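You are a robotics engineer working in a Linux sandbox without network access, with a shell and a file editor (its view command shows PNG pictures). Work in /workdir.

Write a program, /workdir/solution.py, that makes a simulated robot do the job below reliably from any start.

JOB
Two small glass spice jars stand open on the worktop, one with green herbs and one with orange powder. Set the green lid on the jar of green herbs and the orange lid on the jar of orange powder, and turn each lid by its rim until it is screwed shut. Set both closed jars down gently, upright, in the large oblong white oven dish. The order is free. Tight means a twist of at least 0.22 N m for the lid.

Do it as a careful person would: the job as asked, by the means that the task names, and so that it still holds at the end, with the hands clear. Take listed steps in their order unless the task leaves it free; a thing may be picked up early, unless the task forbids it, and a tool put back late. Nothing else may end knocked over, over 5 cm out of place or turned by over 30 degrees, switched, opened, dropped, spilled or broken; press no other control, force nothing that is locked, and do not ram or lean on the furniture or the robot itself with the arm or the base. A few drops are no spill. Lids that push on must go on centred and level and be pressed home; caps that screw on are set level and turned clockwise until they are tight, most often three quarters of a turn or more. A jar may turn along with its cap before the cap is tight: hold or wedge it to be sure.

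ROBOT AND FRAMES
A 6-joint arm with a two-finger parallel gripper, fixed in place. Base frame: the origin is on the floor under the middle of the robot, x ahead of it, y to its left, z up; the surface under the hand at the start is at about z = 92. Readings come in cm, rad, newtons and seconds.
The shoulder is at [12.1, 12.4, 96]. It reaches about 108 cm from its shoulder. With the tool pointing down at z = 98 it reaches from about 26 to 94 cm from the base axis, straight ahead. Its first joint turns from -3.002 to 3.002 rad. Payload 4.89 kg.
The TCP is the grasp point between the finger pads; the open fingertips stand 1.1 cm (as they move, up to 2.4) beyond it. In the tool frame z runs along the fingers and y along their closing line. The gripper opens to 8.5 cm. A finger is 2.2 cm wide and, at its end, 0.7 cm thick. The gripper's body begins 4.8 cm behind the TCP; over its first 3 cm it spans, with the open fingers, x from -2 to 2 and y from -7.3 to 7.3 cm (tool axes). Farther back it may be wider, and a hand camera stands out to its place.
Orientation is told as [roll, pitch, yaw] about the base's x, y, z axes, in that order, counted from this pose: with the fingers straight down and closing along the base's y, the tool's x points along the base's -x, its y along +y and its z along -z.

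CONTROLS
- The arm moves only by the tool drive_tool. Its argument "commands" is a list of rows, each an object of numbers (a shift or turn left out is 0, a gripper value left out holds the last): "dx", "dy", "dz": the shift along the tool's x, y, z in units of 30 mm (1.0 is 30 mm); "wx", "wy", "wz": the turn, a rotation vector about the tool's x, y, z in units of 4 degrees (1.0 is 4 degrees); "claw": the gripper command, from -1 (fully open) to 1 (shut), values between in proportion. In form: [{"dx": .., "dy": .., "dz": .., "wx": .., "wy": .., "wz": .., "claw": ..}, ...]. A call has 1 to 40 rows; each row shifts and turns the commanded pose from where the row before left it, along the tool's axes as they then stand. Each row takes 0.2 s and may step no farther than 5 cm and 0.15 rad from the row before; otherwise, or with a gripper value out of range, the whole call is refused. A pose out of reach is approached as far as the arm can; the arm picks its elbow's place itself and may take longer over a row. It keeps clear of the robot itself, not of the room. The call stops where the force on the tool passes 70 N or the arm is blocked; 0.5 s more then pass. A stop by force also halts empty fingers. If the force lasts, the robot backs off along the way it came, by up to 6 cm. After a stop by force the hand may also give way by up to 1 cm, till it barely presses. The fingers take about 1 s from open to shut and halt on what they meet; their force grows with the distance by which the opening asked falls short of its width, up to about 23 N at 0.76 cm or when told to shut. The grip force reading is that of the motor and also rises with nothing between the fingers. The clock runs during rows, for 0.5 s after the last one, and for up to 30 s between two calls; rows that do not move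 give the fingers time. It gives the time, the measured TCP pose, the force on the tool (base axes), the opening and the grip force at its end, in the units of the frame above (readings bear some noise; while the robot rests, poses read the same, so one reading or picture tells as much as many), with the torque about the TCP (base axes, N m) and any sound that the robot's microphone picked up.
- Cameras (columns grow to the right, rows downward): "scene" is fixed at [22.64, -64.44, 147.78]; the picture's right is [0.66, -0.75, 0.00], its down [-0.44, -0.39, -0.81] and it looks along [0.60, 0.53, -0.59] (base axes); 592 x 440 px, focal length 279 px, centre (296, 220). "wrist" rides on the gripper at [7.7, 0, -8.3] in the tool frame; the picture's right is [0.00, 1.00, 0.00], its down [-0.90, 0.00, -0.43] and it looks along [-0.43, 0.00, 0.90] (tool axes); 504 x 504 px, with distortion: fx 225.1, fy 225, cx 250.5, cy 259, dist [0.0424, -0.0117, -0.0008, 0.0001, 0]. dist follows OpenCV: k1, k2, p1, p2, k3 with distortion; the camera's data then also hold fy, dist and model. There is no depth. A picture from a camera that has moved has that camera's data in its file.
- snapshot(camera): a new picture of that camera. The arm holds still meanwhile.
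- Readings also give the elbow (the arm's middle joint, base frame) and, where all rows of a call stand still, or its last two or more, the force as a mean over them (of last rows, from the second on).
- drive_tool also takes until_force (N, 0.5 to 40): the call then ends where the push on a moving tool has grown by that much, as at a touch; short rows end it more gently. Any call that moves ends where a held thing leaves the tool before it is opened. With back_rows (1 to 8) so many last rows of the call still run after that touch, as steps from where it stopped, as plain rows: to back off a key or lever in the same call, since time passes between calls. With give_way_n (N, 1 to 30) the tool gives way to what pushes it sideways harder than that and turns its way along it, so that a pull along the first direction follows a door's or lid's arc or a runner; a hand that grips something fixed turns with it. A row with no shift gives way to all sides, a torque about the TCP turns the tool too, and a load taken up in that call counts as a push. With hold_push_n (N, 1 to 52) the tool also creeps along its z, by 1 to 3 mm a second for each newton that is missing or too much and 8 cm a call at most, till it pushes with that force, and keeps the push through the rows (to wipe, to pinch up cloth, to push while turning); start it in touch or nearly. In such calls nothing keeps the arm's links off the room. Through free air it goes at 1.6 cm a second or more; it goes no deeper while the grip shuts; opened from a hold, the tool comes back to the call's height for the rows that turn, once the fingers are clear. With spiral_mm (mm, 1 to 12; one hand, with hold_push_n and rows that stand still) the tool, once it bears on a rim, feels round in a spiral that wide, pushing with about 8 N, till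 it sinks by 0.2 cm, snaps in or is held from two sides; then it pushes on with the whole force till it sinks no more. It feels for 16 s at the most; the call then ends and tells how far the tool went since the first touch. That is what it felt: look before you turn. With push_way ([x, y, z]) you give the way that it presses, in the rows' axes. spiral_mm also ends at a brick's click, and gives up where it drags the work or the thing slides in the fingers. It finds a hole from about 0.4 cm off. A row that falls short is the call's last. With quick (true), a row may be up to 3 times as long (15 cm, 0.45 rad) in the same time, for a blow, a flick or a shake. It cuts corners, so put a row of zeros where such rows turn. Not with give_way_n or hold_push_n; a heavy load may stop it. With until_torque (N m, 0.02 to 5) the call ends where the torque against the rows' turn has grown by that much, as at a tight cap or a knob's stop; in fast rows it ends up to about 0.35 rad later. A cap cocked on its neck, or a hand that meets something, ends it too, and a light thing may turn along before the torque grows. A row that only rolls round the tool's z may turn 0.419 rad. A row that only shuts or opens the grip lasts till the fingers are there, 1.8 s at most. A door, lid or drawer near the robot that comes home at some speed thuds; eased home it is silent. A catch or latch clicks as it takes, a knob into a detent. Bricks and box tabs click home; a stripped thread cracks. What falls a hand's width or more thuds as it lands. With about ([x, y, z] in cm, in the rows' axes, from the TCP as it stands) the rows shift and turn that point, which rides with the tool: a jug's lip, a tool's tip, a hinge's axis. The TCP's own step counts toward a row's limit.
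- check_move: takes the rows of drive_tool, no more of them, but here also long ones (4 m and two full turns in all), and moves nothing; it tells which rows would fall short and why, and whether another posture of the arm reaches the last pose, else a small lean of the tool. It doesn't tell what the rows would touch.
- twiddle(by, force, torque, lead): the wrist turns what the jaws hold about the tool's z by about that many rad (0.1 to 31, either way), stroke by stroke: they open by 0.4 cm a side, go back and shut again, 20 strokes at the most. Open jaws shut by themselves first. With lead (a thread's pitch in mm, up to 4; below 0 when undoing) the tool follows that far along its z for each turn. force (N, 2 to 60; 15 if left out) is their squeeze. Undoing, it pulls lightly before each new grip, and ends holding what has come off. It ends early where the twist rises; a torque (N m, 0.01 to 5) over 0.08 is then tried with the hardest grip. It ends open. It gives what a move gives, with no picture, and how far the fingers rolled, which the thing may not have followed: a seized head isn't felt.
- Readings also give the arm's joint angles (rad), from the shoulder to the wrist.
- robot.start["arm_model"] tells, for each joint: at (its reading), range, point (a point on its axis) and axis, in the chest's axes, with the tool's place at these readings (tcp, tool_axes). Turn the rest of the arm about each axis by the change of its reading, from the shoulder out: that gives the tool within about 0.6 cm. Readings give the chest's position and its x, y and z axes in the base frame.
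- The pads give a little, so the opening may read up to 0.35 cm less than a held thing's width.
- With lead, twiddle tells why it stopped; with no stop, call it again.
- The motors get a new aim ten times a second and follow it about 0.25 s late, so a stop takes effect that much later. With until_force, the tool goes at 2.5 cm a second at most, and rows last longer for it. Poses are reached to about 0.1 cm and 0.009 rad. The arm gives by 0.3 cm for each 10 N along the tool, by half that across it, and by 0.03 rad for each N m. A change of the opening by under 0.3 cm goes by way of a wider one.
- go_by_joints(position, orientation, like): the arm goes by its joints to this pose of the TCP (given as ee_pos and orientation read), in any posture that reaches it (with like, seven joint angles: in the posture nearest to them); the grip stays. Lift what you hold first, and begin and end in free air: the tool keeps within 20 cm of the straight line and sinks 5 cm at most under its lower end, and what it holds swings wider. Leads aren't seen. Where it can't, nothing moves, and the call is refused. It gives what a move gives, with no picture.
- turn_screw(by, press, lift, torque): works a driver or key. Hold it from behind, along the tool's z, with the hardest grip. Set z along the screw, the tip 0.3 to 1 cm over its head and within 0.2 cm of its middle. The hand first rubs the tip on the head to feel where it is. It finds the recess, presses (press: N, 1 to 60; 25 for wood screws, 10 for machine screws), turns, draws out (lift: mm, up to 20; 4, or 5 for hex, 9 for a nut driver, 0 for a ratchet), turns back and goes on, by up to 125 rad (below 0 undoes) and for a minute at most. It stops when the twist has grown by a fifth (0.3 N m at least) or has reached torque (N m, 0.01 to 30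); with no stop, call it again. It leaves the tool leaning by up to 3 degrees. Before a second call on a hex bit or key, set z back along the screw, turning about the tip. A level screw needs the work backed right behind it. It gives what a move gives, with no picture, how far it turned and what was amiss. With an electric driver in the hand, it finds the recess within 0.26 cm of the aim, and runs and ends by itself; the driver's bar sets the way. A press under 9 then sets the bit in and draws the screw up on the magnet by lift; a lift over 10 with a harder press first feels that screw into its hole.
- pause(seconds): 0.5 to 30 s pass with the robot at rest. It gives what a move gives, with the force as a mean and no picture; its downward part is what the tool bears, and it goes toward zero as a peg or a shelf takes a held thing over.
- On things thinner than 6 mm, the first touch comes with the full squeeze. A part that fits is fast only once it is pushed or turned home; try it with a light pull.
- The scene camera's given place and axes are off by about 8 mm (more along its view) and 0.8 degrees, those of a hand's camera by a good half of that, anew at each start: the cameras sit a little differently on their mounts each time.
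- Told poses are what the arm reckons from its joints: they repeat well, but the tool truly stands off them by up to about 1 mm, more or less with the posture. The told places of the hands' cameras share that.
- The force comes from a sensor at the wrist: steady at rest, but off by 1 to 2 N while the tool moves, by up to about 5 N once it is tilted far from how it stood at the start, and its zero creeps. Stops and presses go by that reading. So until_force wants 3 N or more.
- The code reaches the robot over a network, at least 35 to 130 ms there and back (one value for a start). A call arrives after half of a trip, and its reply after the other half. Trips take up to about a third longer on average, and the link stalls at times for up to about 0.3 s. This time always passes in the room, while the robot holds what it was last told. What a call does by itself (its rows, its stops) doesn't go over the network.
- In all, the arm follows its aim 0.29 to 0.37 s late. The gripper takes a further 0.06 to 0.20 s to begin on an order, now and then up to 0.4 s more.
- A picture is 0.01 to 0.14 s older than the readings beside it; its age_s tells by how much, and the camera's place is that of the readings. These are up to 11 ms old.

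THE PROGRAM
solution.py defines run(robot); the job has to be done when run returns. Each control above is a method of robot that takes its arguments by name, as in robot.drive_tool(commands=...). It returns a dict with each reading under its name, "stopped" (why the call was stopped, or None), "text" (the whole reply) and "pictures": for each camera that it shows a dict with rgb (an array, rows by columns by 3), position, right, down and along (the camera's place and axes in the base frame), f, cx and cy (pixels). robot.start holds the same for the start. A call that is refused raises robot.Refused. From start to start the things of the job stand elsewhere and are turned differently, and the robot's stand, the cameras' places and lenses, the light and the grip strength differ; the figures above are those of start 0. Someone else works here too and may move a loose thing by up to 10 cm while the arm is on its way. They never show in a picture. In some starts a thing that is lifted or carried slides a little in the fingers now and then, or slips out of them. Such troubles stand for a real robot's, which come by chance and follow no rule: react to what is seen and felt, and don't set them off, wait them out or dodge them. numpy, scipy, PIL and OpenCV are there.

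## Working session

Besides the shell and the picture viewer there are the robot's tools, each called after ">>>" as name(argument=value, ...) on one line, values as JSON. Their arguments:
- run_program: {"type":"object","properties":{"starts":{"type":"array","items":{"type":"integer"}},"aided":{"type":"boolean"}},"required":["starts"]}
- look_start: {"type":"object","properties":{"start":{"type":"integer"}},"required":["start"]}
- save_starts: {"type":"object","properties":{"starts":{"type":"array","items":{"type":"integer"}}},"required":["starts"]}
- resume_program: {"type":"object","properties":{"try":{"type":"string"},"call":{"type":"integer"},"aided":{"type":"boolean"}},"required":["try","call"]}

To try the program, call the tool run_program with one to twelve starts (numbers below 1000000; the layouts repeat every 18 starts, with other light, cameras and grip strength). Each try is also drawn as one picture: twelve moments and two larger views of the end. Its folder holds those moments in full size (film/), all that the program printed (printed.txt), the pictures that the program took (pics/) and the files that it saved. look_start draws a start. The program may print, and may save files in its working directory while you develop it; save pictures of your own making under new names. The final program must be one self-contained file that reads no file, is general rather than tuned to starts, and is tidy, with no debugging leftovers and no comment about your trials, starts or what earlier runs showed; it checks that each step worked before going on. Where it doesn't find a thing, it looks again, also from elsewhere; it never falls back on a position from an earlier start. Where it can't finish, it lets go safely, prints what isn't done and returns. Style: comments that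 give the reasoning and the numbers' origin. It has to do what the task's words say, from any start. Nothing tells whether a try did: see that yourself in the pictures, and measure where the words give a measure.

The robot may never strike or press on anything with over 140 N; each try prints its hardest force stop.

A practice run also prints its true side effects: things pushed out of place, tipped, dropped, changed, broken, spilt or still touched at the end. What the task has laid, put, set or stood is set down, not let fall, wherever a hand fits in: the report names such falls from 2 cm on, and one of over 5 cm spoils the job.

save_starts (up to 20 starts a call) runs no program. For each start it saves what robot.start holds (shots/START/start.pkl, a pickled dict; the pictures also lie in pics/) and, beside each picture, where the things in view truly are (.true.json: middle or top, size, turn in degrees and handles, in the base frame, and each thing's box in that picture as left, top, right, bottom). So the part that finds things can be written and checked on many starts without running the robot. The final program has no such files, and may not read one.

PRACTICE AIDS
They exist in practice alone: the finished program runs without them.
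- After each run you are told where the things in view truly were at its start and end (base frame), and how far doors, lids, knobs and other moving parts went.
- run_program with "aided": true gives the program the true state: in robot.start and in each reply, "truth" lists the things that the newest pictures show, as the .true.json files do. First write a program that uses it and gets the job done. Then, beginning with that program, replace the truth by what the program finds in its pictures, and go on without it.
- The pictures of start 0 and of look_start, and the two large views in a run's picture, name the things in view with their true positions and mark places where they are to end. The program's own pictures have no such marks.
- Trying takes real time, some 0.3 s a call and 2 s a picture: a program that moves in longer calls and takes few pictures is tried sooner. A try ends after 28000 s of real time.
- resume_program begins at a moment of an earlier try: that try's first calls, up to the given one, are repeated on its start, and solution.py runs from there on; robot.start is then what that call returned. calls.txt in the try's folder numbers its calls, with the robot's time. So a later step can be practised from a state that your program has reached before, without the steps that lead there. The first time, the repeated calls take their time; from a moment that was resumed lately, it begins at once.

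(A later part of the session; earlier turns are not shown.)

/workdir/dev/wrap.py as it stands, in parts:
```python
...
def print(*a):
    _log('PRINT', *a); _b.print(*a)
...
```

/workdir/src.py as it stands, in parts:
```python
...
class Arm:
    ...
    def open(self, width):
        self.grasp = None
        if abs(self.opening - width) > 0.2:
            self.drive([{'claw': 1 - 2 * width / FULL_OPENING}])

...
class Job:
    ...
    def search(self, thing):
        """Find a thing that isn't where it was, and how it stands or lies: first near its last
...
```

```bash
cd /workdir && cat dev/wrap.py && cut -c1-200 runs/051_start54/log.txt | sed -n 1,140p
```

```text
# ======== development wrapper (not part of the program) ========
import builtins as _b, pickle as _pk, functools as _ft, traceback as _tb
np.set_printoptions(precision=2, suppress=True, linewidth=200)
_S = dict(depth=0, n=0, truth=[], calls=0)
def _log(*a):
    with open('log.txt', 'a') as f: _b.print(' ' * _S['depth'], *a, file=f)
def print(*a):
    _log('PRINT', *a); _b.print(*a)
def _fmt(x):
    if isinstance(x, np.ndarray) and x.ndim == 2: return f'a{len(x)}'
    if isinstance(x, Thing): return f"<{x.name} {x.centre} ax{x.axis}>"
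    if isinstance(x, Pose): return f"P({x.position} y{x.yaw:.2f} l{x.lean:.2f})"
    if isinstance(x, Dish): return f"Dish({x.centre[:2]} {np.degrees(x.angle):.1f})"
    if isinstance(x, View): return f"V{getattr(x,'no','')}"
    if isinstance(x, (list, tuple)): return '[' + ','.join(_fmt(y) for y in x[:3]) + ']'
    if isinstance(x, np.ndarray) and x.size > 6: return f'arr{x.shape}'
    if isinstance(x, float): return f'{x:.2f}'
    return str(x)
def _trace(f, method, pre=True):
    @_ft.wraps(f)
    def g(*a, **k):
        args = ' '.join(_fmt(x) for x in a[method:])
        if pre: _log('>', f.__name__, args)
        _S['depth'] += 1
        try: r = f(*a, **k)
        finally: _S['depth'] -= 1
        if not pre: _log('=', f.__name__, args, '->', _fmt(r))
        elif r is not None: _log('<', f.__name__, _fmt(r))
        return r
    return g
for _n in 'survey search find pick put fetch feel_for_top set_upright seat grip_lid run_down tighten brace cap carry_to_dish inspect locate'.split():
    setattr(Job, _n, _trace(getattr(Job, _n), 1))
Arm.weigh = _trace(Arm.weigh, 1, False)
for _n in 'plan_grasp plan_put pinpoint'.split():
    setattr(Job, _n, _trace(getattr(Job, _n), 1, False))
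fit_lid = _trace(fit_lid, 0, False); find_dish = _trace(find_dish, 0, False)
_snap = Job.snapshot
def _snapshot(self):
    v = _snap(self); v.no = _S['n']
    _pk.dump(dict(mount=self.mount, room=self.room, dish=self.dish and (self.dish.centre, self.dish.angle)), open('state.pkl', 'wb'))
    if self.dish and rim_contrast([v], self.dish)[1] > 20: _log('  rim', np.round(rim_contrast([v], self.dish), 2))
    return v
Job.snapshot = _snapshot
class _Robot:
    def __init__(s, r): s.r = r; s.start = r.start; s.Refused = r.Refused; s.last = r.start
    def snapshot(s, **k):
        r = s.r.snapshot(**k); _S['n'] += 1; _S['calls'] += 1
        _pk.dump(dict(r, pose=(s.last['ee_pos'], s.last['orientation'])), open(f"snap_{_S['n']}.pkl", 'wb')); _log(f"#{_S['calls']} snap", _S['n']); return r
    def drive_tool(s, commands, **k):
        commands, k = _hook(s, commands, k)
        l = s.last = s.r.drive_tool(commands=commands, **k); _S['calls'] += 1
        if 'hook_after' in globals(): l = s.last = hook_after(s, l)
        ex = [x[:90] for x in l['text'].split('\n') if x.startswith(('heard', 'out of'))]
        tr = [(t['name'][0], *t['centre'], t.get('yaw'), t.get('tilt')) for t in l.get('truth', []) if t['name'] in ('lid', 'spice jar') and np.hypot(*(np.array(t['centre'][:2]) - l['ee_pos'][:2])) < 3]
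        _log(f"#{_S['calls']}", len(commands), *(f'{a[:7]}={b:.2f}' for a, b in k.items()), 't', l['time'], *l['ee_pos'], 'o', *l['orientation'], 'F', *l['ft_force'], 'M', *l['moment'], 'op', l['opening'], l['finger_force'], 'j6', l['joint angles'][-1], (l['stopped'] or '').replace('stopped in row ', 'STOP').replace('the ', '')[:22], *ex, *(' '.join(map(str, t)) for t in tr))
        return l
def _hook(s, commands, k): return commands, k
_run = run
def run(robot):
    try: _run(_Robot(robot))
    except Exception:
        _log(_tb.format_exc()); raise
# lid angle bookkeeping (aided only)
def _ang(job, jar):
    t = {x['name'][0]: x for x in job.arm.reading.get('truth', []) if x['name'] in ('lid', 'spice jar') and np.hypot(*(np.array(x['centre'][:2]) - job.arm.pose.position[:2])) < 3}
    return t['l']['yaw'] - t['s']['yaw'] if len(t) == 2 else None
_rl, _tg = Job.cap, Job.tighten
def _release(self, jar):
    r = _rl(self, jar); jar._ref = _ang(self, jar); return r
def _tighten(self, jar, *a):
    r = _tg(self, jar, *a); x = _ang(self, jar)
    if x is not None and getattr(jar, '_ref', None) is not None: print(f"[{jar.contents[0]} {(jar._ref - x) % 360:.0f} {jar.tight} G{self.arm.reading['finger_force']:.0f}]")
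    return r
Job.cap, Job.tighten = _release, _tighten

# the job's state is saved whenever the hand is freed, for offline study and for resuming
_fh = Job.free_hand
def _free_hand(self):
    d = {k: v for k, v in self.__dict__.items() if k not in ('robot', 'arm') and not callable(v)}
    def plain(t): return {k: v for k, v in t.__dict__.items() if k != 'lid'}
    d['jars'] = [(plain(j), plain(j.lid)) for j in self.jars]; d['dish'] = self.dish and (self.dish.centre, self.dish.angle)
    d['grasp'] = self.arm.grasp and (self.arm.grasp.thing.name, self.arm.grasp.offset, self.arm.grasp.tilt)
    d['reading'] = {k: v for k, v in self.arm.reading.items() if k != 'pictures'}
    _pk.dump(d, open(f"job_{_S['calls']}.pkl", 'wb')); _log('STATE', _S['calls'])
    return _fh(self)
Job.free_hand = _free_hand
def _restore(robot, d):
    job = Job(robot)
    for k in ('mount', 'camera_offset', 'clutter', 'room', 'blocked'): setattr(job, k, d[k])
    job.dish = Dish(*d['dish'])
    for j, (a, b) in zip(job.jars, d['jars']): j.__dict__.update(a); j.lid.__dict__.update(b)
    if d['grasp']:
        t = next(t for j in job.jars for t in (j, j.lid) if t.name == d['grasp'][0]); job.arm.grasp = Grasp(t, *d['grasp'][1:])
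    return job
 > survey 
  #1 2 t 1.2 54.82 1.63 124.01 o 0.0 -0.002 0.001 F 0.2 -0.4 -0.1 M 0.06 0.02 -0.02 op 8.53 0.0 j6 -0.246 
  #2 11 t 4.1 69.31 9.52 124.01 o -0.002 -0.003 -1.248 F 0.0 -0.3 0.5 M 0.03 -0.02 0.0 op 8.53 0.1 j6 1.189 
  #3 snap 1
  #4 6 t 6.3 72.59 -13.58 123.9 o 0.0 0.009 -1.599 F 0.5 0.1 0.2 M -0.04 0.07 0.0 op 8.53 0.1 j6 1.197 
  #5 snap 2
  #6 7 t 8.6 58.73 -36.09 124.14 o 0.0 -0.005 -2.0 F 0.5 0.6 -0.2 M -0.09 0.09 -0.01 op 8.53 0.1 j6 1.19 
  #7 snap 3
  #8 13 t 12.1 65.48 -28.67 124.14 o 0.0 -0.002 -0.452 F 0.2 0.0 -0.3 M 0.0 0.01 0.0 op 8.53 0.0 j6 -0.201 
  #9 snap 4
  #10 9 t 14.8 43.12 -52.01 124.08 o 0.003 -0.003 0.447 F 0.4 0.2 0.3 M -0.03 0.08 0.01 op 8.53 0.0 j6 -1.609 
  #11 snap 5
  #12 6 t 16.9 62.18 -38.37 123.95 o 0.002 0.003 0.801 F 0.3 0.8 0.0 M -0.12 0.03 0.0 op 8.53 0.0 j6 -1.599 
  #13 snap 6
  #14 6 t 19.0 67.98 -15.84 124.06 o -0.009 0.004 1.154 F 0.3 0.3 -0.1 M -0.05 0.01 0.0 op 8.53 0.1 j6 -1.613 
  #15 snap 7
  = find_dish [V1,V2,V3] -> Dish([ 64.14 -43.54] 146.7)
  #16 5 t 25.6 69.04 -15.04 123.98 o 0.007 -0.003 1.655 F 0.4 0.1 0.0 M -0.03 0.06 0.01 op 8.53 0.0 j6 -2.098 
  #17 5 t 27.4 69.02 -14.98 107.19 o 0.0 -0.007 1.655 F 0.7 -0.3 0.7 M 0.04 0.09 0.02 op 8.53 0.0 j6 -2.1 
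  #18 snap 8
  #19 18 t 31.9 68.99 -14.96 107.19 o -0.004 -0.004 -0.438 F 0.1 0.9 0.3 M -0.14 0.0 0.0 op 8.53 0.1 j6 -0.002 
  #20 snap 9
  #21 18 t 36.5 69.0 -14.96 107.18 o 0.0 -0.002 -2.534 F 0.3 0.3 -0.6 M -0.06 0.03 0.0 op 8.53 0.1 j6 2.093 
  #22 snap 10
    rim [ 0.69 26.46]
 STATE 22
 #23 1 t 41.5 69.0 -14.95 107.19 o 0.0 -0.002 -2.534 F 0.6 -0.2 -0.2 M 0.02 0.08 0.0 op 8.53 0.0 j6 2.093 
 > cap <jar of orange powder [74.77 -2.25 97.  ] ax[0. 0. 1.]>
  > set_upright <jar of orange powder [74.77 -2.25 97.  ] ax[0. 0. 1.]>
  > set_upright <orange lid [75.4  6.6 92.9] ax[0. 0. 1.]>
  > pick <orange lid [75.4  6.6 92.9] ax[0. 0. 1.]>
   #24 1 t 42.9 69.0 -14.95 107.19 o 0.0 -0.002 -2.543 F 0.3 -0.4 -0.2 M 0.05 0.05 0.01 op 6.32 0.0 j6 2.101 
   = plan_grasp <orange lid [75.4  6.6 92.9] ax[0. 0. 1.]> -> P([75.4   6.6  94.46] y-2.30 l0.00)
   > find <orange lid [75.4  6.6 92.9] ax[0. 0. 1.]> -2.30
    #25 4 t 44.6 70.03 0.33 107.3 o 0.003 0.0 -2.294 F 0.3 -0.3 -0.2 M 0.05 0.02 0.01 op 6.32 0.1 j6 2.089 
    #26 snap 11
     = fit_lid [V11] orange lid [75.49  6.6  92.9 ] [0. 0. 1.] a2 -> [[75.57  6.52 92.9 ],[0. 0. 1.],0.46]
    = pinpoint V11 <orange lid [75.4  6.6 92.9] ax[0. 0. 1.]> -> [[75.57  6.52 92.9 ],True]
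   = plan_grasp <orange lid [75.57  6.52 92.9 ] ax[0. 0. 1.]> -> P([75.57  6.52 94.46] y-2.30 l0.00)
   #27 3 t 46.4 75.49 6.58 107.27 o 0.002 0.0 -2.295 F -0.1 0.0 -0.2 M 0.0 -0.04 0.0 op 6.32 0.1 j6 2.196  l 75.7 6.4 92.9 -45.0 0
   #28 21 until_f=6.00 t 51.6 75.5 6.63 97.22 o -0.005 0.005 -2.302 F 0.0 0.4 0.0 M -0.07 0.01 0.0 op 6.32 0.0 j6 2.201  l 75.7 6.4 92.9 -45.0 0
   #29 snap 12
    = fit_lid [V12] orange lid [75.46  6.43 92.9 ] [0. 0. 1.] a2 -> [[75.6  6.5 92.9],[0. 0. 1.],0.31]
   = pinpoint V12 <orange lid [75.57  6.52 92.9 ] ax[0. 0. 1.]> -> [[75.6  6.5 92.9],True]
   #30 6 until_f=6.00 t 53.8 75.56 6.53 94.47 o 0.002 0.002 -2.295 F 0.2 0.7 0.1 M -0.1 0.01 0.02 op 6.32 0.1 j6 2.194  l 75.7 6.4 92.9 -45.0 0
    #31 4 t 55.4 75.55 6.53 94.47 o 0.002 0.002 -2.295 F 0.4 0.2 0.0 M -0.04 0.03 0.01 op 6.32 0.1 j6 2.196  l 75.7 6.4 92.9 -45.0 0
   = weigh  -> -0.23
   #32 1 t 56.8 75.55 6.53 94.48 o 0.002 0.002 -2.295 F 0.6 0.3 0.4 M -0.06 0.08 0.02 op 3.88 20.0 j6 2.196  l 75.5 6.5 92.9 -46.0 0
   #33 3 t 58.2 75.57 6.46 97.07 o 0.0 -0.005 -2.304 F 0.6 0.5 -0.2 M -0.08 0.08 0.0 op 3.88 19.6 j6 2.204  l 75.5 6.4 95.5 -46.0 0
   #34 3 t 59.5 75.65 6.53 96.49 o 0.004 0.002 -2.295 F 0.0 0.2 0.2 M -0.05 -0.02 0.01 op 3.88 19.8 j6 2.196  l 75.6 6.5 94.9 -46.0 0
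    #35 4 t 61.1 75.65 6.53 96.5 o 0.004 0.002 -2.295 F 0.2 0.2 0.2 M -0.02 0.01 0.0 op 3.88 19.7 j6 2.196  l 75.6 6.5 94.9 -46.0 0
   = weigh  -> -0.17
  < pick 0.06
  > seat <jar of orange powder [74.77 -2.25 97.  ] ax[0. 0. 1.]>
   > find <jar of orange powder [74.77 -2.25 97.  ] ax[0. 0. 1.]> 2.37
    #36 5 t 62.9 75.6 6.53 107.13 o -0.007 0.003 -2.295 F 1.3 0.4 -0.7 M -0.07 0.18 0.0 op 3.88 18.9 j6 2.192  l 75.6 6.5 105.6 -46.0 0
    #37 39 t 71.5 68.85 3.34 107.2 o 0.0 0.0 2.375 F 0.1 0.3 -0.3 M -0.04 0.02 0.0 op 3.84 20.3 j6 -2.538  l 68.8 3.3 105.6 -144.0 0
    #38 snap 13
    = fit_lid [V] orange lid [ 68.86   3.33 105.62] [0. 0. 1.] a2 -> [[ 68.84   3.32 105.77],[0. 0. 1.],0.41]
    = pinpoint V13 <jar of orange powder [74.77 -2.25 97.  ] ax[0. 0. 1.]> -> [[74.89 -2.32 98.5 ],True]
   #39 4 t 73.4 74.95 -2.32 107.16 o 0.002 0.0 2.375 F -0.3 0.0 -0.2 M -0.04 -0.06 0.02 op 3.84 19.9 j6 -2.606  s 75.0 -2.4 97.0 -159.0 0 l 74.9 -2.3 105.6 -144.0 0
   #40 2 until_f=6.00 t 74.6 74.89 -2.27 106.2 o 0.002 0.0 2.377 F 0.1 0.3 0.7 M -0.05 0.0 0.02 op 3.84 20.3 j6 -2.604  s 75.0 -2.4 97.0 -159.0 0 l 74.9 -2.2 104.7 -144.0 0
    #41 4 t 76.2 74.88 -2.27 106.24 o 0.002 0.0 2.375 F 0.0 0.2 0.7 M -0.04 -0.01 0.01 op 3.84 19.5 j6 -2.604  s 75.0 -2.4 97.0 -159.0 0 l 74.9 -2.2 104.7 -144.0 0
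   = weigh  -> -0.64
   #42 3 t 77.5 74.91 -2.25 104.9 o 0.001 0.0 2.368 F 0.3 0.5 0.6 M -0.07 0.03 0.02 op 3.84 19.8 j6 -2.595  s 75.0 -2.4 97.0 -159.0 0 l 74.9 -2.2 103.3 -144.0 0
   #43 18 until_f=4.00 t 79.6 74.93 -2.29 104.47 o 0.001 0.0 2.366 F 0.1 0.3 1.3 M -0.03 0.01 0.02 op 3.84 19.8 j6 -2.595 STOP7: force on tool c s 75.0 -2.4 97.0 -159.0 0 l 74.9 -2.3 102.9 -144.0 0
   #44 2 t 80.8 74.85 -2.32 105.51 o -0.007 0.002 2.375 F 0.2 -0.1 -0.4 M 0.01 0.03 -0.01 op 3.84 20.0 j6 -2.608  s 75.0 -2.4 97.0 -159.0 0 l 74.8 -2.3 104.0 -144.0 0
   #45 2 t 81.9 74.86 -2.33 104.97 o 0.002 0.0 2.376 F 0.5 0.4 0.2 M -0.07 0.08 0.02 op 3.84 20.4 j6 -2.606  s 75.0 -2.4 97.0 -159.0 0 l 74.8 -2.3 103.4 -144.0 0
    #46 4 t 83.5 74.86 -2.33 104.99 o 0.002 0.0 2.376 F 0.6 0.1 0.1 M -0.03 0.1 0.01 op 3.84 19.8 j6 -2.606  s 75.0 -2.4 97.0 -159.0 0 l 74.8 -2.3 103.4 -144.0 0
   = weigh  -> -0.05
   #47 1 t 84.5 75.09 -2.32 104.87 o 0.002 0.0 2.376 F -0.4 0.2 0.4 M -0.04 -0.06 0.02 op 3.84 19.9 j6 -2.604  s 75.0 -2.4 97.0 -159.0 0 l 75.1 -2.3 103.3 -144.0 0
   #48 17 until_f=4.00 t 86.3 75.09 -2.33 104.44 o 0.002 0.0 2.376 F 0.2 1.1 0.9 M -0.18 0.01 0.02 op 3.84 19.6 j6 -2.604 STOP6: force on tool c s 75.0 -2.4 97.0 -159.0 0 l 75.1 -2.3 102.9 -144.0 0
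   #49 2 t 87.5 75.04 -2.22 105.58 o 0.002 0.0 2.368 F 0.0 0.6 -0.5 M -0.11 0.0 0.0 op 3.84 19.9 j6 -2.595  s 75.0 -2.4 97.0 -159.0 0 l 75.0 -2.2 104.0 -144.0 0
   #50 3 t 88.9 75.07 -2.33 104.86 o -0.003 0.0 2.375 F 0.1 0.4 0.3 M -0.08 0.01 0.01 op 3.84 20.0 j6 -2.606  s 75.0 -2.4 97.0 -159.0 0 l 75.1 -2.3 103.3 -144.0 0
    #51 4 t 90.5 75.07 -2.33 104.88 o -0.003 0.0 2.375 F -0.2 1.0 0.0 M -0.16 -0.04 0.01 op 3.84 20.1 j6 -2.606  s 75.0 -2.4 97.0 -159.0 0 l 75.1 -2.3 103.3 -144.0 0
   = weigh  -> -0.18
   #52 1 t 91.4 74.98 -2.15 104.9 o -0.003 0.0 2.375 F 0.1 0.3 -0.2 M -0.07 0.01 0.02 op 3.84 19.7 j6 -2.604  s 75.0 -2.4 97.0 -159.0 0 l 74.9 -2.1 103.3 -144.0 0
   #53 18 until_f=4.00 t 93.5 74.99 -2.16 104.47 o -0.003 0.0 2.375 F -0.1 0.2 1.4 M -0.04 -0.03 0.02 op 3.84 20.2 j6 -2.604 STOP7: force on tool c s 75.0 -2.4 97.0 -159.0 0 l 75.0 -2.1 102.9 -144.0 0
   #54 2 t 94.7 74.98 -2.17 105.49 o 0.005 -0.002 2.367 F 0.4 0.2 -0.3 M -0.05 0.05 0.0 op 3.84 19.9 j6 -2.594  s 75.0 -2.4 97.0 -159.0 0 l 74.9 -2.1 103.9 -144.0 0
   #55 2 t 95.8 74.98 -2.16 104.98 o -0.004 0.0 2.375 F 0.3 -0.3 0.3 M 0.02 0.04 0.01 op 3.84 19.6 j6 -2.604  s 75.0 -2.4 97.0 -159.0 0 l 75.0 -2.1 103.4 -144.0 0
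    #56 4 t 97.4 74.99 -2.16 104.98 o -0.004 0.0 2.375 F 0.5 -0.1 -0.2 M -0.01 0.06 0.01 op 3.84 19.6 j6 -2.604  s 75.0 -2.4 97.0 -159.0 0 l 75.0 -2.1 103.4 -144.0 0
   = weigh  -> 0.08
   #57 1 t 98.4 74.82 -2.19 104.93 o 0.006 0.005 2.375 F -0.3 0.1 0.3 M -0.03 -0.05 0.0 op 3.84 19.9 j6 -2.601  s 75.0 -2.4 97.0 -159.0 0 l 74.8 -2.2 103.3 -144.0 0
   #58 18 until_f=4.00 t 100.4 74.85 -2.21 104.46 o -0.003 0.0 2.375 F 0.1 0.2 0.6 M -0.03 0.03 0.02 op 3.84 20.2 j6 -2.606 STOP7: force on tool c s 75.0 -2.4 97.0 -159.0 0 l 74.8 -2.2 102.9 -144.0 0
   #59 2 t 101.5 74.82 -2.19 105.53 o -0.003 0.0 2.366 F 0.1 -0.1 -0.4 M 0.0 0.02 0.0 op 3.84 20.2 j6 -2.595  s 75.0 -2.4 97.0 -159.0 0 l 74.8 -2.1 103.9 -144.0 0
   #60 2 t 102.7 74.75 -2.09 104.93 o 0.005 -0.004 2.375 F 0.0 -0.3 0.3 M 0.03 0.0 0.02 op 3.84 20.3 j6 -2.601  s 75.0 -2.4 97.0 -159.0 0 l 74.7 -2.1 103.3 -146.0 0
    #61 4 t 104.3 74.75 -2.09 104.94 o 0.005 -0.004 2.375 F 0.0 0.1 -0.1 M -0.03 0.0 0.02 op 3.84 20.0 j6 -2.601  s 75.0 -2.4 97.0 -159.0 0 l 74.7 -2.1 103.4 -146.0 0
   = weigh  -> 0.04
  #62 20 until_f=4.00 t 106.2 74.77 -2.12 104.48 o -0.003 0.0 2.375 F 0.2 0.5 0.9 M -0.08 0.03 0.01 op 3.84 19.7 j6 -2.604 STOP6: force on tool c s 75.0 -2.4 97.0 -159.0 0 l 74.7 -2.1 102.9 -146.0 0
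  #63 17 until_f=4.00 t 107.5 74.77 -2.13 104.48 o -0.003 0.0 2.375 F 0.2 0.4 0.8 M -0.05 0.02 0.02 op 3.84 19.6 j6 -2.604 STOP3: force on tool c s 75.0 -2.4 97.0 -159.0 0 l 74.7 -2.1 102.9 -146.0 0
  #64 1 t 108.9 74.77 -2.14 104.48 o -0.003 0.0 2.375 F 0.1 0.4 -0.2 M -0.07 0.02 0.01 op 5.47 0.1 j6 -2.604  s 75.0 -2.4 97.0 -159.0 0 l 74.6 -1.9 102.3 -142.0 30
 > run_down <jar of orange powder [74.76 -2.15 97.2 ] ax[0. 0. 1.]>
  > grip_lid <jar of orange powder [74.76 -2.15 97.2 ] ax[0. 0. 1.]> 2.37
   #65 1 t 109.8 74.74 -2.12 103.44 o 0.005 -0.003 2.376 F 0.3 0.1 0.4 M -0.04 0.03 0.02 op 5.47 0.1 j6 -2.602  s 75.0 -2.4 97.0 -159.0 0 l 74.6 -1.9 102.3 -142.0 30
   #66 1 t 111.9 74.74 -2.12 103.45 o 0.005 -0.003 2.376 F 0.1 0.1 0.9 M -0.03 0.01 0.03 op 3.91 19.3 j6 -2.602  s 75.0 -2.4 97.0 -159.0 0 l 74.6 -1.9 102.2 -142.0 30
  #67 4 hold_pu=20.00 t 113.5 74.8 -2.16 103.18 o 0.004 0.005 2.375 F -1.6 0.0 17.4 M -0.05 0.14 -0.01 op 3.88 19.2 j6 -2.601  s 75.0 -2.4 97.0 -158.0 0 l 74.6 -2.0 102.0 -142.0 31
  #68 22 hold_pu=20.00 until_t=0.12 t 114.5 74.81 -2.14 103.19 o 0.002 0.003 2.309 F -0.2 1.5 2.1 M 0.0 0.06 0.0 op 3.88 19.1 j6 -2.536 STOP2: torque grew by  s 75.0 -2.3 97.0 -161.0 1 l 74.6 -2.0 102
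  > grip_lid <jar of orange powder [74.81 -2.14 97.2 ] ax[0. 0. 1.]> 2.37
   #69 4 hold_pu=2.00 t 116.1 74.85 -2.12 103.26 o 0.004 0.007 2.318 F -0.1 1.1 3.2 M -0.09 0.02 0.01 op 3.88 18.1 j6 -2.543  s 75.0 -2.4 97.0 -161.0 0 l 74.7 -2.0 102.1 -145.0 31
   #70 1 t 117.4 74.83 -2.14 103.17 o 0.004 0.007 2.318 F 0.0 -0.1 0.0 M 0.0 -0.01 0.01 op 5.47 0.0 j6 -2.543  s 75.1 -2.3 97.0 -161.0 0 l 74.7 -1.9 102.1 -145.0 30
   #71 1 t 118.4 74.84 -2.13 103.47 o 0.002 -0.002 2.372 F -0.2 0.6 -0.3 M -0.11 -0.01 0.0 op 5.47 0.1 j6 -2.599  s 75.1 -2.3 97.0 -161.0 0 l 74.7 -1.9 102.1 -145.0 30
   #72 1 t 120.5 74.84 -2.13 103.51 o 0.002 -0.002 2.372 F 0.0 0.6 0.8 M -0.07 -0.01 0.0 op 3.91 19.8 j6 -2.599  s 75.0 -2.4 97.0 -161.0 0 l 74.7 -2.0 102.2 -145.0 30
  #73 4 hold_pu=20.00 t 122.1 74.85 -2.17 103.35 o -0.002 0.005 2.372 F 0.0 2.0 19.1 M -0.1 0.06 -0.01 op 3.91 19.5 j6 -2.599  s 75.1 -2.4 97.0 -161.0 0 l 74.7 -2.0 102.0 -145.0 31
  #74 22 hold_pu=20.00 until_t=0.12 t 123.1 74.94 -2.19 103.33 o -0.003 0.002 2.286 F -0.3 0.6 1.9 M 0.07 -0.01 0.0 op 3.88 19.5 j6 -2.513 STOP3: torque grew by  s 75.1 -2.4 97.0 -166.0 1 l 74.8 -2.0 
  > grip_lid <jar of orange powder [74.94 -2.19 97.2 ] ax[0. 0. 1.]> 2.37
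   #75 4 hold_pu=2.00 t 124.7 74.91 -2.21 103.4 o -0.004 0.003 2.293 F -0.6 0.9 2.7 M 0.0 -0.07 0.0 op 3.88 19.7 j6 -2.522  s 75.1 -2.4 97.0 -166.0 1 l 74.8 -2.0 102.1 -148.0 30
   #76 1 t 126.0 74.91 -2.21 103.32 o -0.004 0.003 2.293 F 0.2 0.1 -0.1 M -0.04 0.01 0.01 op 5.51 0.2 j6 -2.522  s 75.2 -2.4 97.0 -165.0 0 l 74.9 -2.0 102.2 -148.0 28
   #77 1 t 127.0 75.0 -2.14 103.41 o 0.005 0.002 2.375 F -0.4 -0.5 -0.2 M 0.04 -0.07 0.02 op 5.51 0.1 j6 -2.599  s 75.2 -2.4 97.0 -165.0 0 l 74.9 -2.0 102.2 -148.0 28
   #78 1 t 129.1 74.99 -2.14 103.44 o 0.005 0.0 2.375 F -0.1 -0.1 0.2 M -0.01 -0.01 0.01 op 3.94 19.9 j6 -2.599  s 75.2 -2.4 97.0 -165.0 0 l 74.9 -2.0 102.2 -148.0 28
  #79 4 hold_pu=20.00 t 130.7 75.04 -2.19 103.19 o 0.003 0.007 2.377 F -1.7 -0.1 18.3 M -0.05 0.1 0.04 op 3.88 19.4 j6 -2.601  s 75.2 -2.4 97.0 -165.0 0 l 74.9 -2.1 102.0 -147.0 28
  #80 22 hold_pu=20.00 until_t=0.08 t 131.6 75.08 -2.18 103.21 o 0.0 0.002 2.354 F -0.2 1.1 2.2 M -0.02 0.04 -0.01 op 3.88 18.8 j6 -2.581 STOP2: torque grew by  s 75.2 -2.4 97.0 -167.0 0 l 74.9 -2.0 1
 PRINT Trying again: the orange lid does not screw down.
 STATE 80
 #81 1 t 133.2 75.09 -2.17 103.11 o 0.0 0.002 2.36 F 0.1 0.1 0.1 M -0.03 0.01 0.01 op 6.66 0.0 j6 -2.585  s 75.2 -2.4 97.0 -167.0 0 l 75.0 -2.1 102.2 -149.0 23
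 #82 2 t 134.4 75.08 -2.19 107.24 o 0.0 0.002 2.36 F -0.4 0.7 -0.3 M -0.12 -0.06 0.0 op 6.66 0.0 j6 -2.585  s 75.2 -2.4 97.0 -167.0 0 l 75.0 -2.1 102.2 -149.0 23
 > cap <jar of orange powder [75.08 -2.18 97.  ] ax[0. 0. 1.]>
  > set_upright <jar of orange powder [75.08 -2.18 97.  ] ax[0. 0. 1.]>
  > set_upright <orange lid [ 75.08  -2.18 101.8 ] ax[0. 0. 1.]>
  > pick <orange lid [ 75.08  -2.18 101.8 ] ax[0. 0. 1.]>
   #83 1 t 136.0 75.08 -2.19 107.23 o 0.0 0.002 2.36 F -0.3 -0.1 -0.2 M 0.0 -0.05 -0.01 op 6.29 0.1 j6 -2.585  s 75.2 -2.4 97.0 -167.0 0 l 75.0 -2.1 102.2 -149.0 23
   = plan_grasp <orange lid [ 75.08  -2.18 101.8 ] ax[0. 0. 1.]> -> P([ 75.08  -2.18 103.36] y2.17 l0.00)
   > find <orange lid [ 75.08  -2.18 101.8 ] ax[0. 0. 1.]> 2.17
    #84 3 t 137.5 70.49 4.51 107.18 o -0.002 0.004 2.175 F 0.3 -0.2 -0.4 M 0.02 0.04 0.01 op 6.29 0.0 j6 -2.313 
    #85 snap 14
     = fit_lid [V14] orange lid [ 74.88  -2.05 101.8 ] [0. 0. 1.] a2 -> [[ 75.04  -2.22 101.8 ],[0. 0. 1.],1.32]
    = pinpoint V14 <orange lid [ 75.08  -2.18 101.8 ] ax[0. 0. 1.]> -> [[ 75.04  -2.22 101.8 ],True]
   = plan_grasp <orange lid [ 75.04  -2.22 101.8 ] ax[0. 0. 1.]> -> P([ 75.04  -2.22 103.36] y0.57 l0.00)
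   #86 14 t 141.5 75.0 -2.26 107.21 o 0.007 0.0 0.573 F 0.0 0.9 -0.5 M -0.16 0.01 0.0 op 6.29 0.0 j6 -0.803  s 75.2 -2.4 97.0 -167.0 0 l 75.0 -2.1 102.2 -149.0 23
   #87 3 until_f=6.00 t 142.9 75.05 -2.16 106.17 o -0.002 0.001 0.572 F -0.2 0.3 0.0 M -0.07 -0.04 0.02 op 6.29 0.0 j6 -0.798  s 75.2 -2.4 97.0 -167.0 0 l 75.0 -2.1 102.2 -149.0 23
   #88 snap 15
    = fit_lid [V15] orange lid [ 75.15  -1.94 101.8 ] [0. 0. 1.] a2 -> [[ 74.86  -2.21 101.8 ],[0. 0. 1.],1.25]
   = pinpoint V15 <orange lid [ 75.04  -2.22 101.8 ] ax[0. 0. 1.]> -> [[ 74.86  -2.21 101.8 ],True]
   #89 6 until_f=6.00 t 145.2 75.05 -2.3 103.32 o -0.002 0.001 0.572 F 0.6 0.2 0.7 M -0.05 0.09 0.02 op 6.29 0.1 j6 -0.801  s 75.2 -2.4 97.0 -167.0 0 l 75.0 -2.1 102.2 -149.0 23
    #90 4 t 146.8 75.04 -2.29 103.34 o -0.002 -0.001 0.572 F 0.1 0.2 0.4 M -0.06 0.01 0.02 op 6.29 0.0 j6 -0.801  s 75.2 -2.4 97.0 -167.0 0 l 75.0 -2.1 102.2 -149.0 23
   = weigh  -> -0.28
   #91 1 t 149.0 75.04 -2.28 103.36 o -0.002 -0.001 0.572 F 0.3 0.8 0.3 M -0.1 0.06 0.02 op 4.22 19.6 j6 -0.801  s 75.3 -2.4 97.0 -167.0 1 l 75.1 -2.2 102.2 -149.0 22
   #92 3 t 150.4 75.01 -2.3 105.9 o -0.002 -0.001 0.572 F 0.3 0.0 -0.1 M -0.02 0.04 -0.02 op 4.22 20.1 j6 -0.801  s 75.2 -2.4 97.0 -167.0 0 l 75.1 -2.2 104.8 -149.0 22
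   #93 2 t 151.6 75.07 -2.12 105.42 o -0.002 -0.001 0.572 F 0.4 0.1 0.4 M -0.05 0.05 0.03 op 4.22 19.2 j6 -0.798  s 75.2 -2.4 97.0 -167.0 0 l 75.1 -2.1 104.3 -149.0 22
    #94 4 t 153.2 75.07 -2.12 105.39 o -0.002 -0.001 0.572 F 0.5 0.2 0.5 M -0.07 0.06 0.02 op 4.22 19.6 j6 -0.798  s 75.2 -2.4 97.0 -167.0 0 l 75.1 -2.1 104.3 -149.0 22
   = weigh  -> -0.37
```

```bash
cd /workdir && cat > dev/seatstat.py <<'EOF'
import glob,re,sys
import numpy as np
rows=[]
for f in sorted(glob.glob('runs/0[45]*_start*/log.txt')):
    L=open(f).read().split('\n')
    i=0
    while i<len(L):
        if L[i].strip().startswith('> seat'):
            ind=len(L[i])-len(L[i].lstrip()); seq=[]; i+=1
            while i<len(L) and len(L[i])-len(L[i].lstrip())>ind:
                if '= weigh' in L[i]:
                    w=float(L[i].split('->')[1])
                    m=re.search(r' s (\S+) (\S+) (\S+) ',L[i-1])
                    seq.append((w, float(m.group(3)) if m else None))
                if '> find' in L[i] and seq: rows.append((f,seq)); seq=[]
                i+=1
            if seq: rows.append((f,seq))
        else: i+=1
ref=[];rim=[];up=[]
for f,s in rows:
    if s[0][1] is None: continue
    print(f[5:16], ' '.join(f"{w:.2f}{'*' if z and z>97.2 else ''}" for w,z in s))
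    ref.append(s[0][0]); rim+=[w-s[0][0] for w,z in s[1:] if z and z<=97.2]; up+=[w-s[0][0] for w,z in s[1:] if z and z>97.2]
print(len(ref),np.mean(ref),np.std(ref)); print(len(rim),np.mean(rim),np.std(rim),max(rim)); print(len(up),np.mean(up),np.std(up),min(up))
EOF
python3 dev/seatstat.py | tail -90
```

```text
042_start40 -0.61 0.69*
042_start40 -0.33 1.05*
042_start47 -0.22 1.39*
042_start47 0.01 0.05 -0.05 -0.14 -0.23 -0.17 -0.30 -0.36
042_start47 -0.16 1.13*
050_start47 -0.11 -0.19 -0.10 -0.15 -0.05 -0.00 -0.29 1.18*
051_start54 -0.64 -0.05 -0.18 0.08 0.04
051_start54 -0.27 -0.62 -0.14 -0.56 -0.14 -0.25 0.02 -0.51
051_start54 -0.52 -0.40 -0.33 -0.40 -0.72 -0.54 -0.24 -0.38 -0.90 -0.32 0.01 -0.48 -0.48 -0.44 -0.37 -0.45 -0.52 -0.28
051_start54 -0.29 -0.64 -0.07 -0.46 -0.29 -0.32 -0.36 0.94*
051_start54 -0.66 -0.31 -0.45 -0.35 -0.70 -0.41 0.08 1.28*
051_start55 -0.41 -0.59 -0.90 -0.46 -0.03 -0.42 1.08*
051_start55 -0.07 -0.37 -0.19 -0.25 -0.43 -0.44 0.90*
051_start56 0.07 1.24*
051_start56 0.33 1.25*
051_start57 -0.33 -0.47 -0.17 0.08 -0.29 -0.33 -0.23 0.88*
051_start57 -0.32 1.06*
051_start58 -0.12 0.44 -0.12 1.15*
051_start58 0.01 0.95*
051_start59 -0.28 1.43*
051_start59 0.15 1.37*
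051_start60 -0.41 2.21*
051_start60 -0.45 1.09*
051_start61 0.21 1.51*
051_start61 -0.07 -0.05 -0.06 -0.18 1.28*
051_start62 -0.45 -0.35* 0.21*
051_start62 -1.44 -1.59 -1.82 -1.33 0.12*
27 -0.2733333333333334 0.34057685269641064
77 0.03532467532467533 0.2703993411176193 0.74
24 1.3104166666666668 0.45000443670652357 0.10000000000000003
```

```bash
cd /workdir && cut -c1-220 runs/051_start54/log.txt | sed -n 140,420p | grep -v "^ *#[0-9]* [1-4] t " | grep -v weigh | sed 's/ o [-0-9. ]* F/ F/; s/ M [-0-9. ]* op/ op/; s/STOP[0-9]*: force on tool c/STOP/' | head -120
```

```text
  < pick -0.09
  > put a16
   = plan_put a16 -> P([74.97  8.98 94.46] y0.54 l0.00)
   #96 5 t 156.4 75.08 9.0 107.39 F 0.5 0.2 -0.5 op 4.22 20.2 j6 -0.6  l 75.1 9.0 106.3 -151.0 22
   #97 21 until_f=6.00 t 161.4 75.06 8.97 96.92 F 0.0 0.7 0.2 op 4.22 19.6 j6 -0.602  l 75.1 9.0 95.8 -151.0 22
   #98 40 until_f=4.00 t 165.4 75.07 8.97 94.69 F 0.0 0.6 0.8 op 4.22 20.0 j6 -0.602 STOP17: force on tool  l 75.1 9.0 93.6 -151.0 22
   #99 35 until_f=4.00 t 166.8 75.08 8.97 94.69 F 0.7 0.2 1.2 op 4.22 20.0 j6 -0.602 STOP l 75.1 9.0 93.6 -151.0 22
  > pick <orange lid [75.1   8.98 92.9 ] ax[0. 0. 1.]>
   = plan_grasp <orange lid [75.1   8.98 92.9 ] ax[0. 0. 1.]> -> P([75.1   8.98 94.46] y0.54 l0.00)
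   > find <orange lid [75.1   8.98 92.9 ] ax[0. 0. 1.]> 0.54
    #104 snap 16
     = fit_lid [V16] orange lid [75.14  8.62 92.9 ] [0. 0. 1.] a2 -> [[75.23  8.71 92.9 ],[0. 0. 1.],0.41]
    = pinpoint V16 <orange lid [75.1   8.98 92.9 ] ax[0. 0. 1.]> -> [[75.23  8.71 92.9 ],True]
   = plan_grasp <orange lid [75.23  8.71 92.9 ] ax[0. 0. 1.]> -> P([75.23  8.71 94.46] y0.53 l0.00)
   #106 20 until_f=6.00 t 178.7 75.27 8.64 97.38 F 0.6 0.3 0.4 op 6.29 0.1 j6 -0.606  l 75.4 8.7 92.9 -153.0 0
   #107 snap 17
    = fit_lid [V17] orange lid [74.1   8.07 92.9 ] [0. 0. 1.] a2 -> [[75.2   8.67 92.9 ],[0. 0. 1.],0.26]
   = pinpoint V17 <orange lid [75.23  8.71 92.9 ] ax[0. 0. 1.]> -> [[75.2   8.67 92.9 ],True]
   #108 6 until_f=6.00 t 180.9 75.2 8.76 94.41 F 0.2 0.4 0.0 op 6.29 0.0 j6 -0.597  l 75.4 8.7 92.9 -153.0 0
  < pick -0.40
  > seat <jar of orange powder [75.08 -2.18 97.  ] ax[0. 0. 1.]>
   > find <jar of orange powder [75.08 -2.18 97.  ] ax[0. 0. 1.]> 2.37
    #114 5 t 190.0 75.23 8.7 107.2 F 0.2 -0.1 -0.3 op 3.88 20.1 j6 -0.597  l 75.4 8.8 105.7 -153.0 0
    #115 16 t 194.0 69.28 3.7 107.21 F 0.5 0.4 -0.6 op 3.88 20.2 j6 -2.529  l 69.2 3.8 105.7 -47.0 0
    #116 snap 18
    = fit_lid [V] orange lid [ 69.27   3.71 105.69] [ 0. -0.  1.] a2 -> [[ 69.25   3.7  105.93],[ 0. -0.  1.],1.04]
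    = pinpoint V18 <jar of orange powder [75.08 -2.18 97.  ] ax[0. 0. 1.]> -> [[75.17 -2.37 98.5 ],True]
   #118 3 until_f=6.00 t 197.3 75.18 -2.34 106.01 F -0.5 0.5 0.3 op 3.88 20.0 j6 -2.601  s 75.2 -2.4 97.0 -167.0 0 l 75.1 -2.2 104.5 -47.0 0
   #121 18 until_f=4.00 t 202.2 75.23 -2.37 104.42 F -0.3 0.6 0.2 op 3.88 20.2 j6 -2.606 STOP s 75.2 -2.4 97.0 -166.0 0 l 75.1 -2.2 102.9 -47.0 0
   #126 18 until_f=4.00 t 208.7 75.34 -2.31 104.43 F 0.2 0.0 0.6 op 3.88 19.9 j6 -2.595 STOP s 75.2 -2.4 97.0 -166.0 0 l 75.2 -2.2 102.9 -47.0 0
   #131 18 until_f=4.00 t 215.4 75.29 -2.25 104.44 F 0.0 0.5 0.8 op 3.88 19.8 j6 -2.604 STOP s 75.2 -2.4 97.0 -166.0 0 l 75.2 -2.1 102.9 -47.0 0
   #136 17 until_f=4.00 t 221.9 75.1 -2.17 104.42 F 0.2 0.3 1.3 op 3.88 19.9 j6 -2.606 STOP s 75.2 -2.4 97.0 -166.0 0 l 75.0 -2.1 102.9 -47.0 0
   #141 18 until_f=4.00 t 228.3 75.03 -2.4 104.42 F 0.6 0.3 1.5 op 3.88 20.3 j6 -2.608 STOP s 75.2 -2.4 97.0 -166.0 0 l 74.9 -2.3 102.9 -47.0 0
   #146 18 until_f=4.00 t 235.1 75.16 -2.5 104.4 F 0.2 0.3 1.1 op 3.88 19.7 j6 -2.609 STOP s 75.2 -2.4 97.0 -166.0 0 l 75.0 -2.4 102.9 -47.0 0
   #151 18 until_f=4.00 t 241.7 75.25 -2.51 104.42 F -0.1 0.5 1.6 op 3.88 19.9 j6 -2.602 STOP s 75.2 -2.4 97.0 -167.0 0 l 75.1 -2.4 102.9 -47.0 0
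   > find <jar of orange powder [75.17 -2.37 97.  ] ax[0. 0. 1.]> 2.37
    #157 snap 19
    = fit_lid [V] orange lid [ 69.39   3.35 105.94] [-0.  0.  1.] a2 -> [[ 69.37   3.33 105.99],[-0.  0.  1.],0.97]
    = pinpoint V19 <jar of orange powder [75.17 -2.37 97.  ] ax[0. 0. 1.]> -> [[75.14 -2.32 98.5 ],True]
   #159 3 until_f=6.00 t 251.4 75.25 -2.22 106.01 F -0.2 0.0 0.3 op 3.88 20.1 j6 -2.602  s 75.2 -2.4 97.0 -167.0 0 l 75.1 -2.1 104.5 -47.0 0
   #162 18 until_f=4.00 t 256.1 75.18 -2.31 104.41 F -0.3 0.8 1.0 op 3.88 20.2 j6 -2.599 STOP s 75.2 -2.4 97.0 -166.0 0 l 75.1 -2.2 102.9 -47.0 0
   #167 18 until_f=4.00 t 262.7 75.41 -2.3 104.42 F 0.3 0.3 1.1 op 3.88 19.9 j6 -2.599 STOP s 75.2 -2.4 97.0 -166.0 0 l 75.3 -2.2 102.9 -47.0 0
   #172 18 until_f=4.00 t 269.1 75.21 -2.16 104.41 F -0.5 0.5 0.8 op 3.88 19.3 j6 -2.597 STOP s 75.2 -2.4 97.0 -166.0 0 l 75.1 -2.1 102.9 -47.0 0
   #177 18 until_f=4.00 t 275.6 75.15 -2.14 104.41 F 0.0 0.2 1.3 op 3.88 19.9 j6 -2.595 STOP s 75.2 -2.4 97.0 -166.0 0 l 75.0 -2.0 102.9 -47.0 0
   #182 18 until_f=4.00 t 282.0 75.03 -2.36 104.42 F -0.3 0.7 1.4 op 3.88 19.6 j6 -2.601 STOP s 75.2 -2.4 97.0 -167.0 0 l 74.9 -2.2 102.9 -47.0 0
   #187 18 until_f=4.00 t 288.4 75.11 -2.43 104.43 F -0.3 0.3 1.5 op 3.88 20.1 j6 -2.601 STOP s 75.2 -2.4 97.0 -167.0 0 l 75.0 -2.3 102.9 -47.0 0
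   #192 18 until_f=4.00 t 294.8 75.25 -2.44 104.37 F 0.5 0.2 -0.2 op 3.88 19.9 j6 -2.601 STOP s 75.2 -2.4 97.0 -167.0 0 l 75.1 -2.3 102.8 -47.0 0
   #197 18 until_f=4.00 t 301.1 75.41 -2.3 104.43 F 0.1 0.0 0.7 op 3.88 19.9 j6 -2.608 STOP s 75.2 -2.4 97.0 -167.0 0 l 75.3 -2.2 102.9 -47.0 0
   #202 17 until_f=4.00 t 307.8 75.4 -2.1 104.41 F 0.2 0.1 1.1 op 3.88 20.2 j6 -2.595 STOP s 75.2 -2.4 97.0 -167.0 0 l 75.3 -2.0 102.9 -47.0 0
   #207 18 until_f=4.00 t 314.5 75.33 -2.03 104.42 F 0.6 0.4 1.0 op 3.88 19.7 j6 -2.599 STOP s 75.2 -2.4 97.0 -166.0 0 l 75.2 -1.9 102.9 -47.0 0
   #212 18 until_f=4.00 t 320.9 75.13 -2.06 104.41 F -0.2 0.0 0.7 op 3.88 19.4 j6 -2.597 STOP s 75.2 -2.4 97.0 -166.0 0 l 75.0 -2.0 102.9 -47.0 0
   #217 18 until_f=4.00 t 327.4 74.96 -2.18 104.42 F 0.1 0.3 1.1 op 3.88 19.9 j6 -2.592 STOP s 75.2 -2.4 97.0 -167.0 0 l 74.9 -2.1 102.9 -47.0 0
   #222 18 until_f=4.00 t 334.1 74.9 -2.32 104.41 F 0.0 0.4 0.5 op 3.88 19.9 j6 -2.602 STOP s 75.2 -2.4 97.0 -167.0 0 l 74.8 -2.2 102.9 -47.0 0
   #227 18 until_f=4.00 t 340.7 74.99 -2.46 104.41 F 0.2 -0.6 1.0 op 3.88 19.9 j6 -2.595 STOP s 75.2 -2.4 97.0 -167.0 0 l 74.9 -2.4 102.9 -47.0 0
   #232 18 until_f=4.00 t 347.2 75.11 -2.56 104.41 F -0.1 0.0 1.2 op 3.88 19.7 j6 -2.604 STOP s 75.2 -2.4 97.0 -167.0 0 l 75.0 -2.5 102.9 -47.0 0
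   #237 18 until_f=4.00 t 353.7 75.25 -2.62 104.42 F -0.2 0.6 0.8 op 3.88 20.1 j6 -2.599 STOP s 75.2 -2.4 97.0 -167.0 0 l 75.1 -2.5 102.9 -47.0 0
   #242 18 until_f=4.00 t 360.1 75.41 -2.38 104.41 F -0.2 0.6 1.5 op 3.88 19.9 j6 -2.595 STOP s 75.2 -2.4 97.0 -167.0 0 l 75.3 -2.3 102.9 -47.0 0
   > find <jar of orange powder [75.14 -2.32 97.  ] ax[0. 0. 1.]> 2.37
    #248 snap 20
    = fit_lid [V] orange lid [ 69.23   3.2  105.96] [0. 0. 1.] a2 -> [[ 69.22   3.19 105.98],[0. 0. 1.],0.83]
    = pinpoint V20 <jar of orange powder [75.14 -2.32 97.  ] ax[0. 0. 1.]> -> [[75.15 -2.31 98.5 ],True]
   #250 3 until_f=6.00 t 369.7 75.22 -2.29 106.0 F 0.2 -0.5 0.3 op 3.88 19.6 j6 -2.602  s 75.2 -2.4 97.0 -167.0 0 l 75.1 -2.2 104.5 -47.0 0
   #253 18 until_f=4.00 t 374.4 75.26 -2.29 104.43 F -0.3 0.3 1.2 op 3.88 20.0 j6 -2.604 STOP s 75.2 -2.4 97.0 -167.0 0 l 75.1 -2.2 102.9 -47.0 0
   #258 18 until_f=4.00 t 380.8 75.4 -2.33 104.41 F -0.4 0.1 1.4 op 3.88 19.7 j6 -2.606 STOP s 75.2 -2.4 97.0 -167.0 0 l 75.3 -2.2 102.9 -47.0 0
   #263 17 until_f=4.00 t 387.1 75.24 -2.13 104.41 F 0.1 0.3 1.0 op 3.88 19.6 j6 -2.602 STOP s 75.2 -2.4 97.0 -167.0 0 l 75.1 -2.0 102.9 -47.0 0
   #268 18 until_f=4.00 t 393.5 75.11 -2.09 104.41 F 0.1 -0.4 1.0 op 3.88 20.1 j6 -2.594 STOP s 75.2 -2.4 97.0 -167.0 0 l 75.0 -2.0 102.9 -47.0 0
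   #273 18 until_f=4.00 t 399.9 75.08 -2.32 104.41 F -1.1 -0.1 0.6 op 3.88 20.2 j6 -2.608 STOP s 75.2 -2.4 97.0 -167.0 0 l 75.0 -2.2 102.9 -47.0 0
   #278 18 until_f=4.00 t 406.4 75.15 -2.44 104.4 F -0.8 0.6 1.1 op 3.88 19.8 j6 -2.609 STOP s 75.2 -2.4 97.0 -167.0 0 l 75.1 -2.3 102.9 -47.0 0
   #283 18 until_f=4.00 t 414.2 75.31 -2.43 103.27 F -0.2 -0.1 1.3 op 3.88 19.6 j6 -2.606 STOP13: force on tool  s 75.2 -2.3 97.0 -167.0 0 l 75.2 -2.3 101.8 -47.0 0
  #287 20 until_f=4.00 t 420.4 75.35 -2.41 103.28 F -0.5 0.2 1.0 op 3.88 19.6 j6 -2.604 STOP s 75.2 -2.3 97.0 -167.0 0 l 75.2 -2.3 101.8 -47.0 0
  #288 16 until_f=4.00 t 421.8 75.35 -2.41 103.28 F -0.8 0.5 1.0 op 3.88 19.8 j6 -2.604 STOP s 75.2 -2.3 97.0 -167.0 0 l 75.2 -2.3 101.8 -47.0 0
 > run_down <jar of orange powder [75.3  -2.46 97.2 ] ax[0. 0. 1.]>
  > grip_lid <jar of orange powder [75.3  -2.46 97.2 ] ax[0. 0. 1.]> 2.37
  #292 4 hold_pu=20.00 t 428.0 75.33 -2.44 103.45 F -1.0 1.8 19.4 op 3.88 19.7 j6 -2.604  s 75.3 -2.3 97.0 -167.0 0 l 75.2 -2.4 101.7 -47.0 0
  #293 22 hold_pu=20.00 until_t=0.11 t 434.0 75.37 -2.43 103.16 F -0.5 0.5 0.5 op 3.88 19.7 j6 1.901 STOP20: torque grew by s 75.3 -2.5 97.0 -176.0 0 l 75.3 -2.5 101.5 55.0 0
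 > tighten <jar of orange powder [75.37 -2.43 97.2 ] ax[0. 0. 1.]> [[1.10,23,2],[1.25,23,2],[1.30,23,2]]
  #294 4 hold_pu=21.67 t 435.6 75.38 -2.44 103.14 F -2.1 1.6 21.4 op 3.88 19.8 j6 1.899  s 75.3 -2.5 97.0 -176.0 0 l 75.3 -2.5 101.5 56.0 0
  #295 2 hold_pu=21.67 t 436.8 75.48 -2.55 103.02 F -0.8 -0.4 19.9 op 3.88 19.8 j6 2.691  s 75.4 -2.6 97.0 145.0 0 l 75.4 -2.5 101.5 12.0 0
  > grip_lid <jar of orange powder [75.48 -2.55 97.2 ] ax[0. 0. 1.]> 1.57
   #296 4 hold_pu=2.00 t 438.4 75.46 -2.51 103.03 F 0.5 -1.4 3.0 op 3.88 19.8 j6 2.7  s 75.4 -2.5 97.0 145.0 0 l 75.4 -2.5 101.5 12.0 0
   #298 38 t 448.2 75.42 -2.47 103.31 F -0.5 -0.3 0.7 op 5.47 0.1 j6 -1.794  s 75.4 -2.5 97.0 145.0 0 l 75.4 -2.5 101.5 12.0 0
  #300 4 hold_pu=24.25 t 451.8 75.4 -2.48 103.3 F -3.3 1.1 24.3 op 3.88 19.6 j6 -1.794  s 75.4 -2.5 97.0 145.0 0 l 75.4 -2.5 101.5 12.0 0
  #301 2 hold_pu=24.25 t 453.1 75.52 -2.51 103.23 F 0.1 0.1 23.2 op 3.88 19.5 j6 -1.0  s 75.5 -2.5 97.0 100.0 0 l 75.5 -2.5 101.5 -34.0 0
  #302 4 hold_pu=25.35 t 454.6 75.51 -2.52 103.23 F 0.0 0.3 25.1 op 3.88 19.1 j6 -0.993  s 75.5 -2.5 97.0 99.0 0 l 75.5 -2.5 101.5 -34.0 0
  #303 2 hold_pu=25.35 t 455.9 75.51 -2.5 103.19 F -0.5 0.2 24.8 op 3.88 19.2 j6 -0.202  s 75.5 -2.5 97.0 54.0 0 l 75.5 -2.5 101.5 -79.0 0
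  #304 4 hold_pu=26.88 t 457.5 75.51 -2.5 103.18 F 0.0 0.1 25.1 op 3.88 19.4 j6 -0.194  s 75.5 -2.5 97.0 54.0 0 l 75.5 -2.5 101.5 -79.0 0
  #305 2 hold_pu=26.88 t 458.7 75.53 -2.46 103.15 F 0.2 -0.3 24.5 op 3.88 19.9 j6 0.599  s 75.5 -2.4 97.0 9.0 0 l 75.5 -2.4 101.5 -124.0 0
  #306 4 hold_pu=28.85 t 460.3 75.5 -2.46 103.04 F 0.5 0.6 27.9 op 3.88 20.3 j6 0.606  s 75.5 -2.4 97.0 9.0 0 l 75.5 -2.4 101.5 -125.0 0
  #307 2 hold_pu=28.85 t 461.5 75.52 -2.48 102.91 F -1.1 -0.1 26.5 op 3.88 20.0 j6 1.401  s 75.5 -2.4 97.0 -36.0 0 l 75.5 -2.4 101.5 -170.0 0
  #308 4 hold_pu=27.00 t 463.1 75.5 -2.49 102.9 F -0.2 -0.1 27.3 op 3.88 19.9 j6 1.414  s 75.5 -2.4 97.0 -37.0 0 l 75.5 -2.4 101.5 -170.0 0
  #309 10 hold_pu=27.00 until_t=0.20 t 466.9 75.48 -2.5 102.7 F -0.5 0.3 26.4 op 3.88 19.6 j6 2.45  s 75.5 -2.5 97.0 -95.0 0 l 75.5 -2.5 101.5 131.0 0
  > grip_lid <jar of orange powder [75.48 -2.5  97.2 ] ax[0. 0. 1.]> 1.57
   #310 4 hold_pu=2.00 t 468.5 75.49 -2.45 102.72 F 1.1 -1.1 2.8 op 3.88 19.4 j6 2.459  s 75.5 -2.4 97.0 -96.0 0 l 75.5 -2.4 101.5 131.0 0
```

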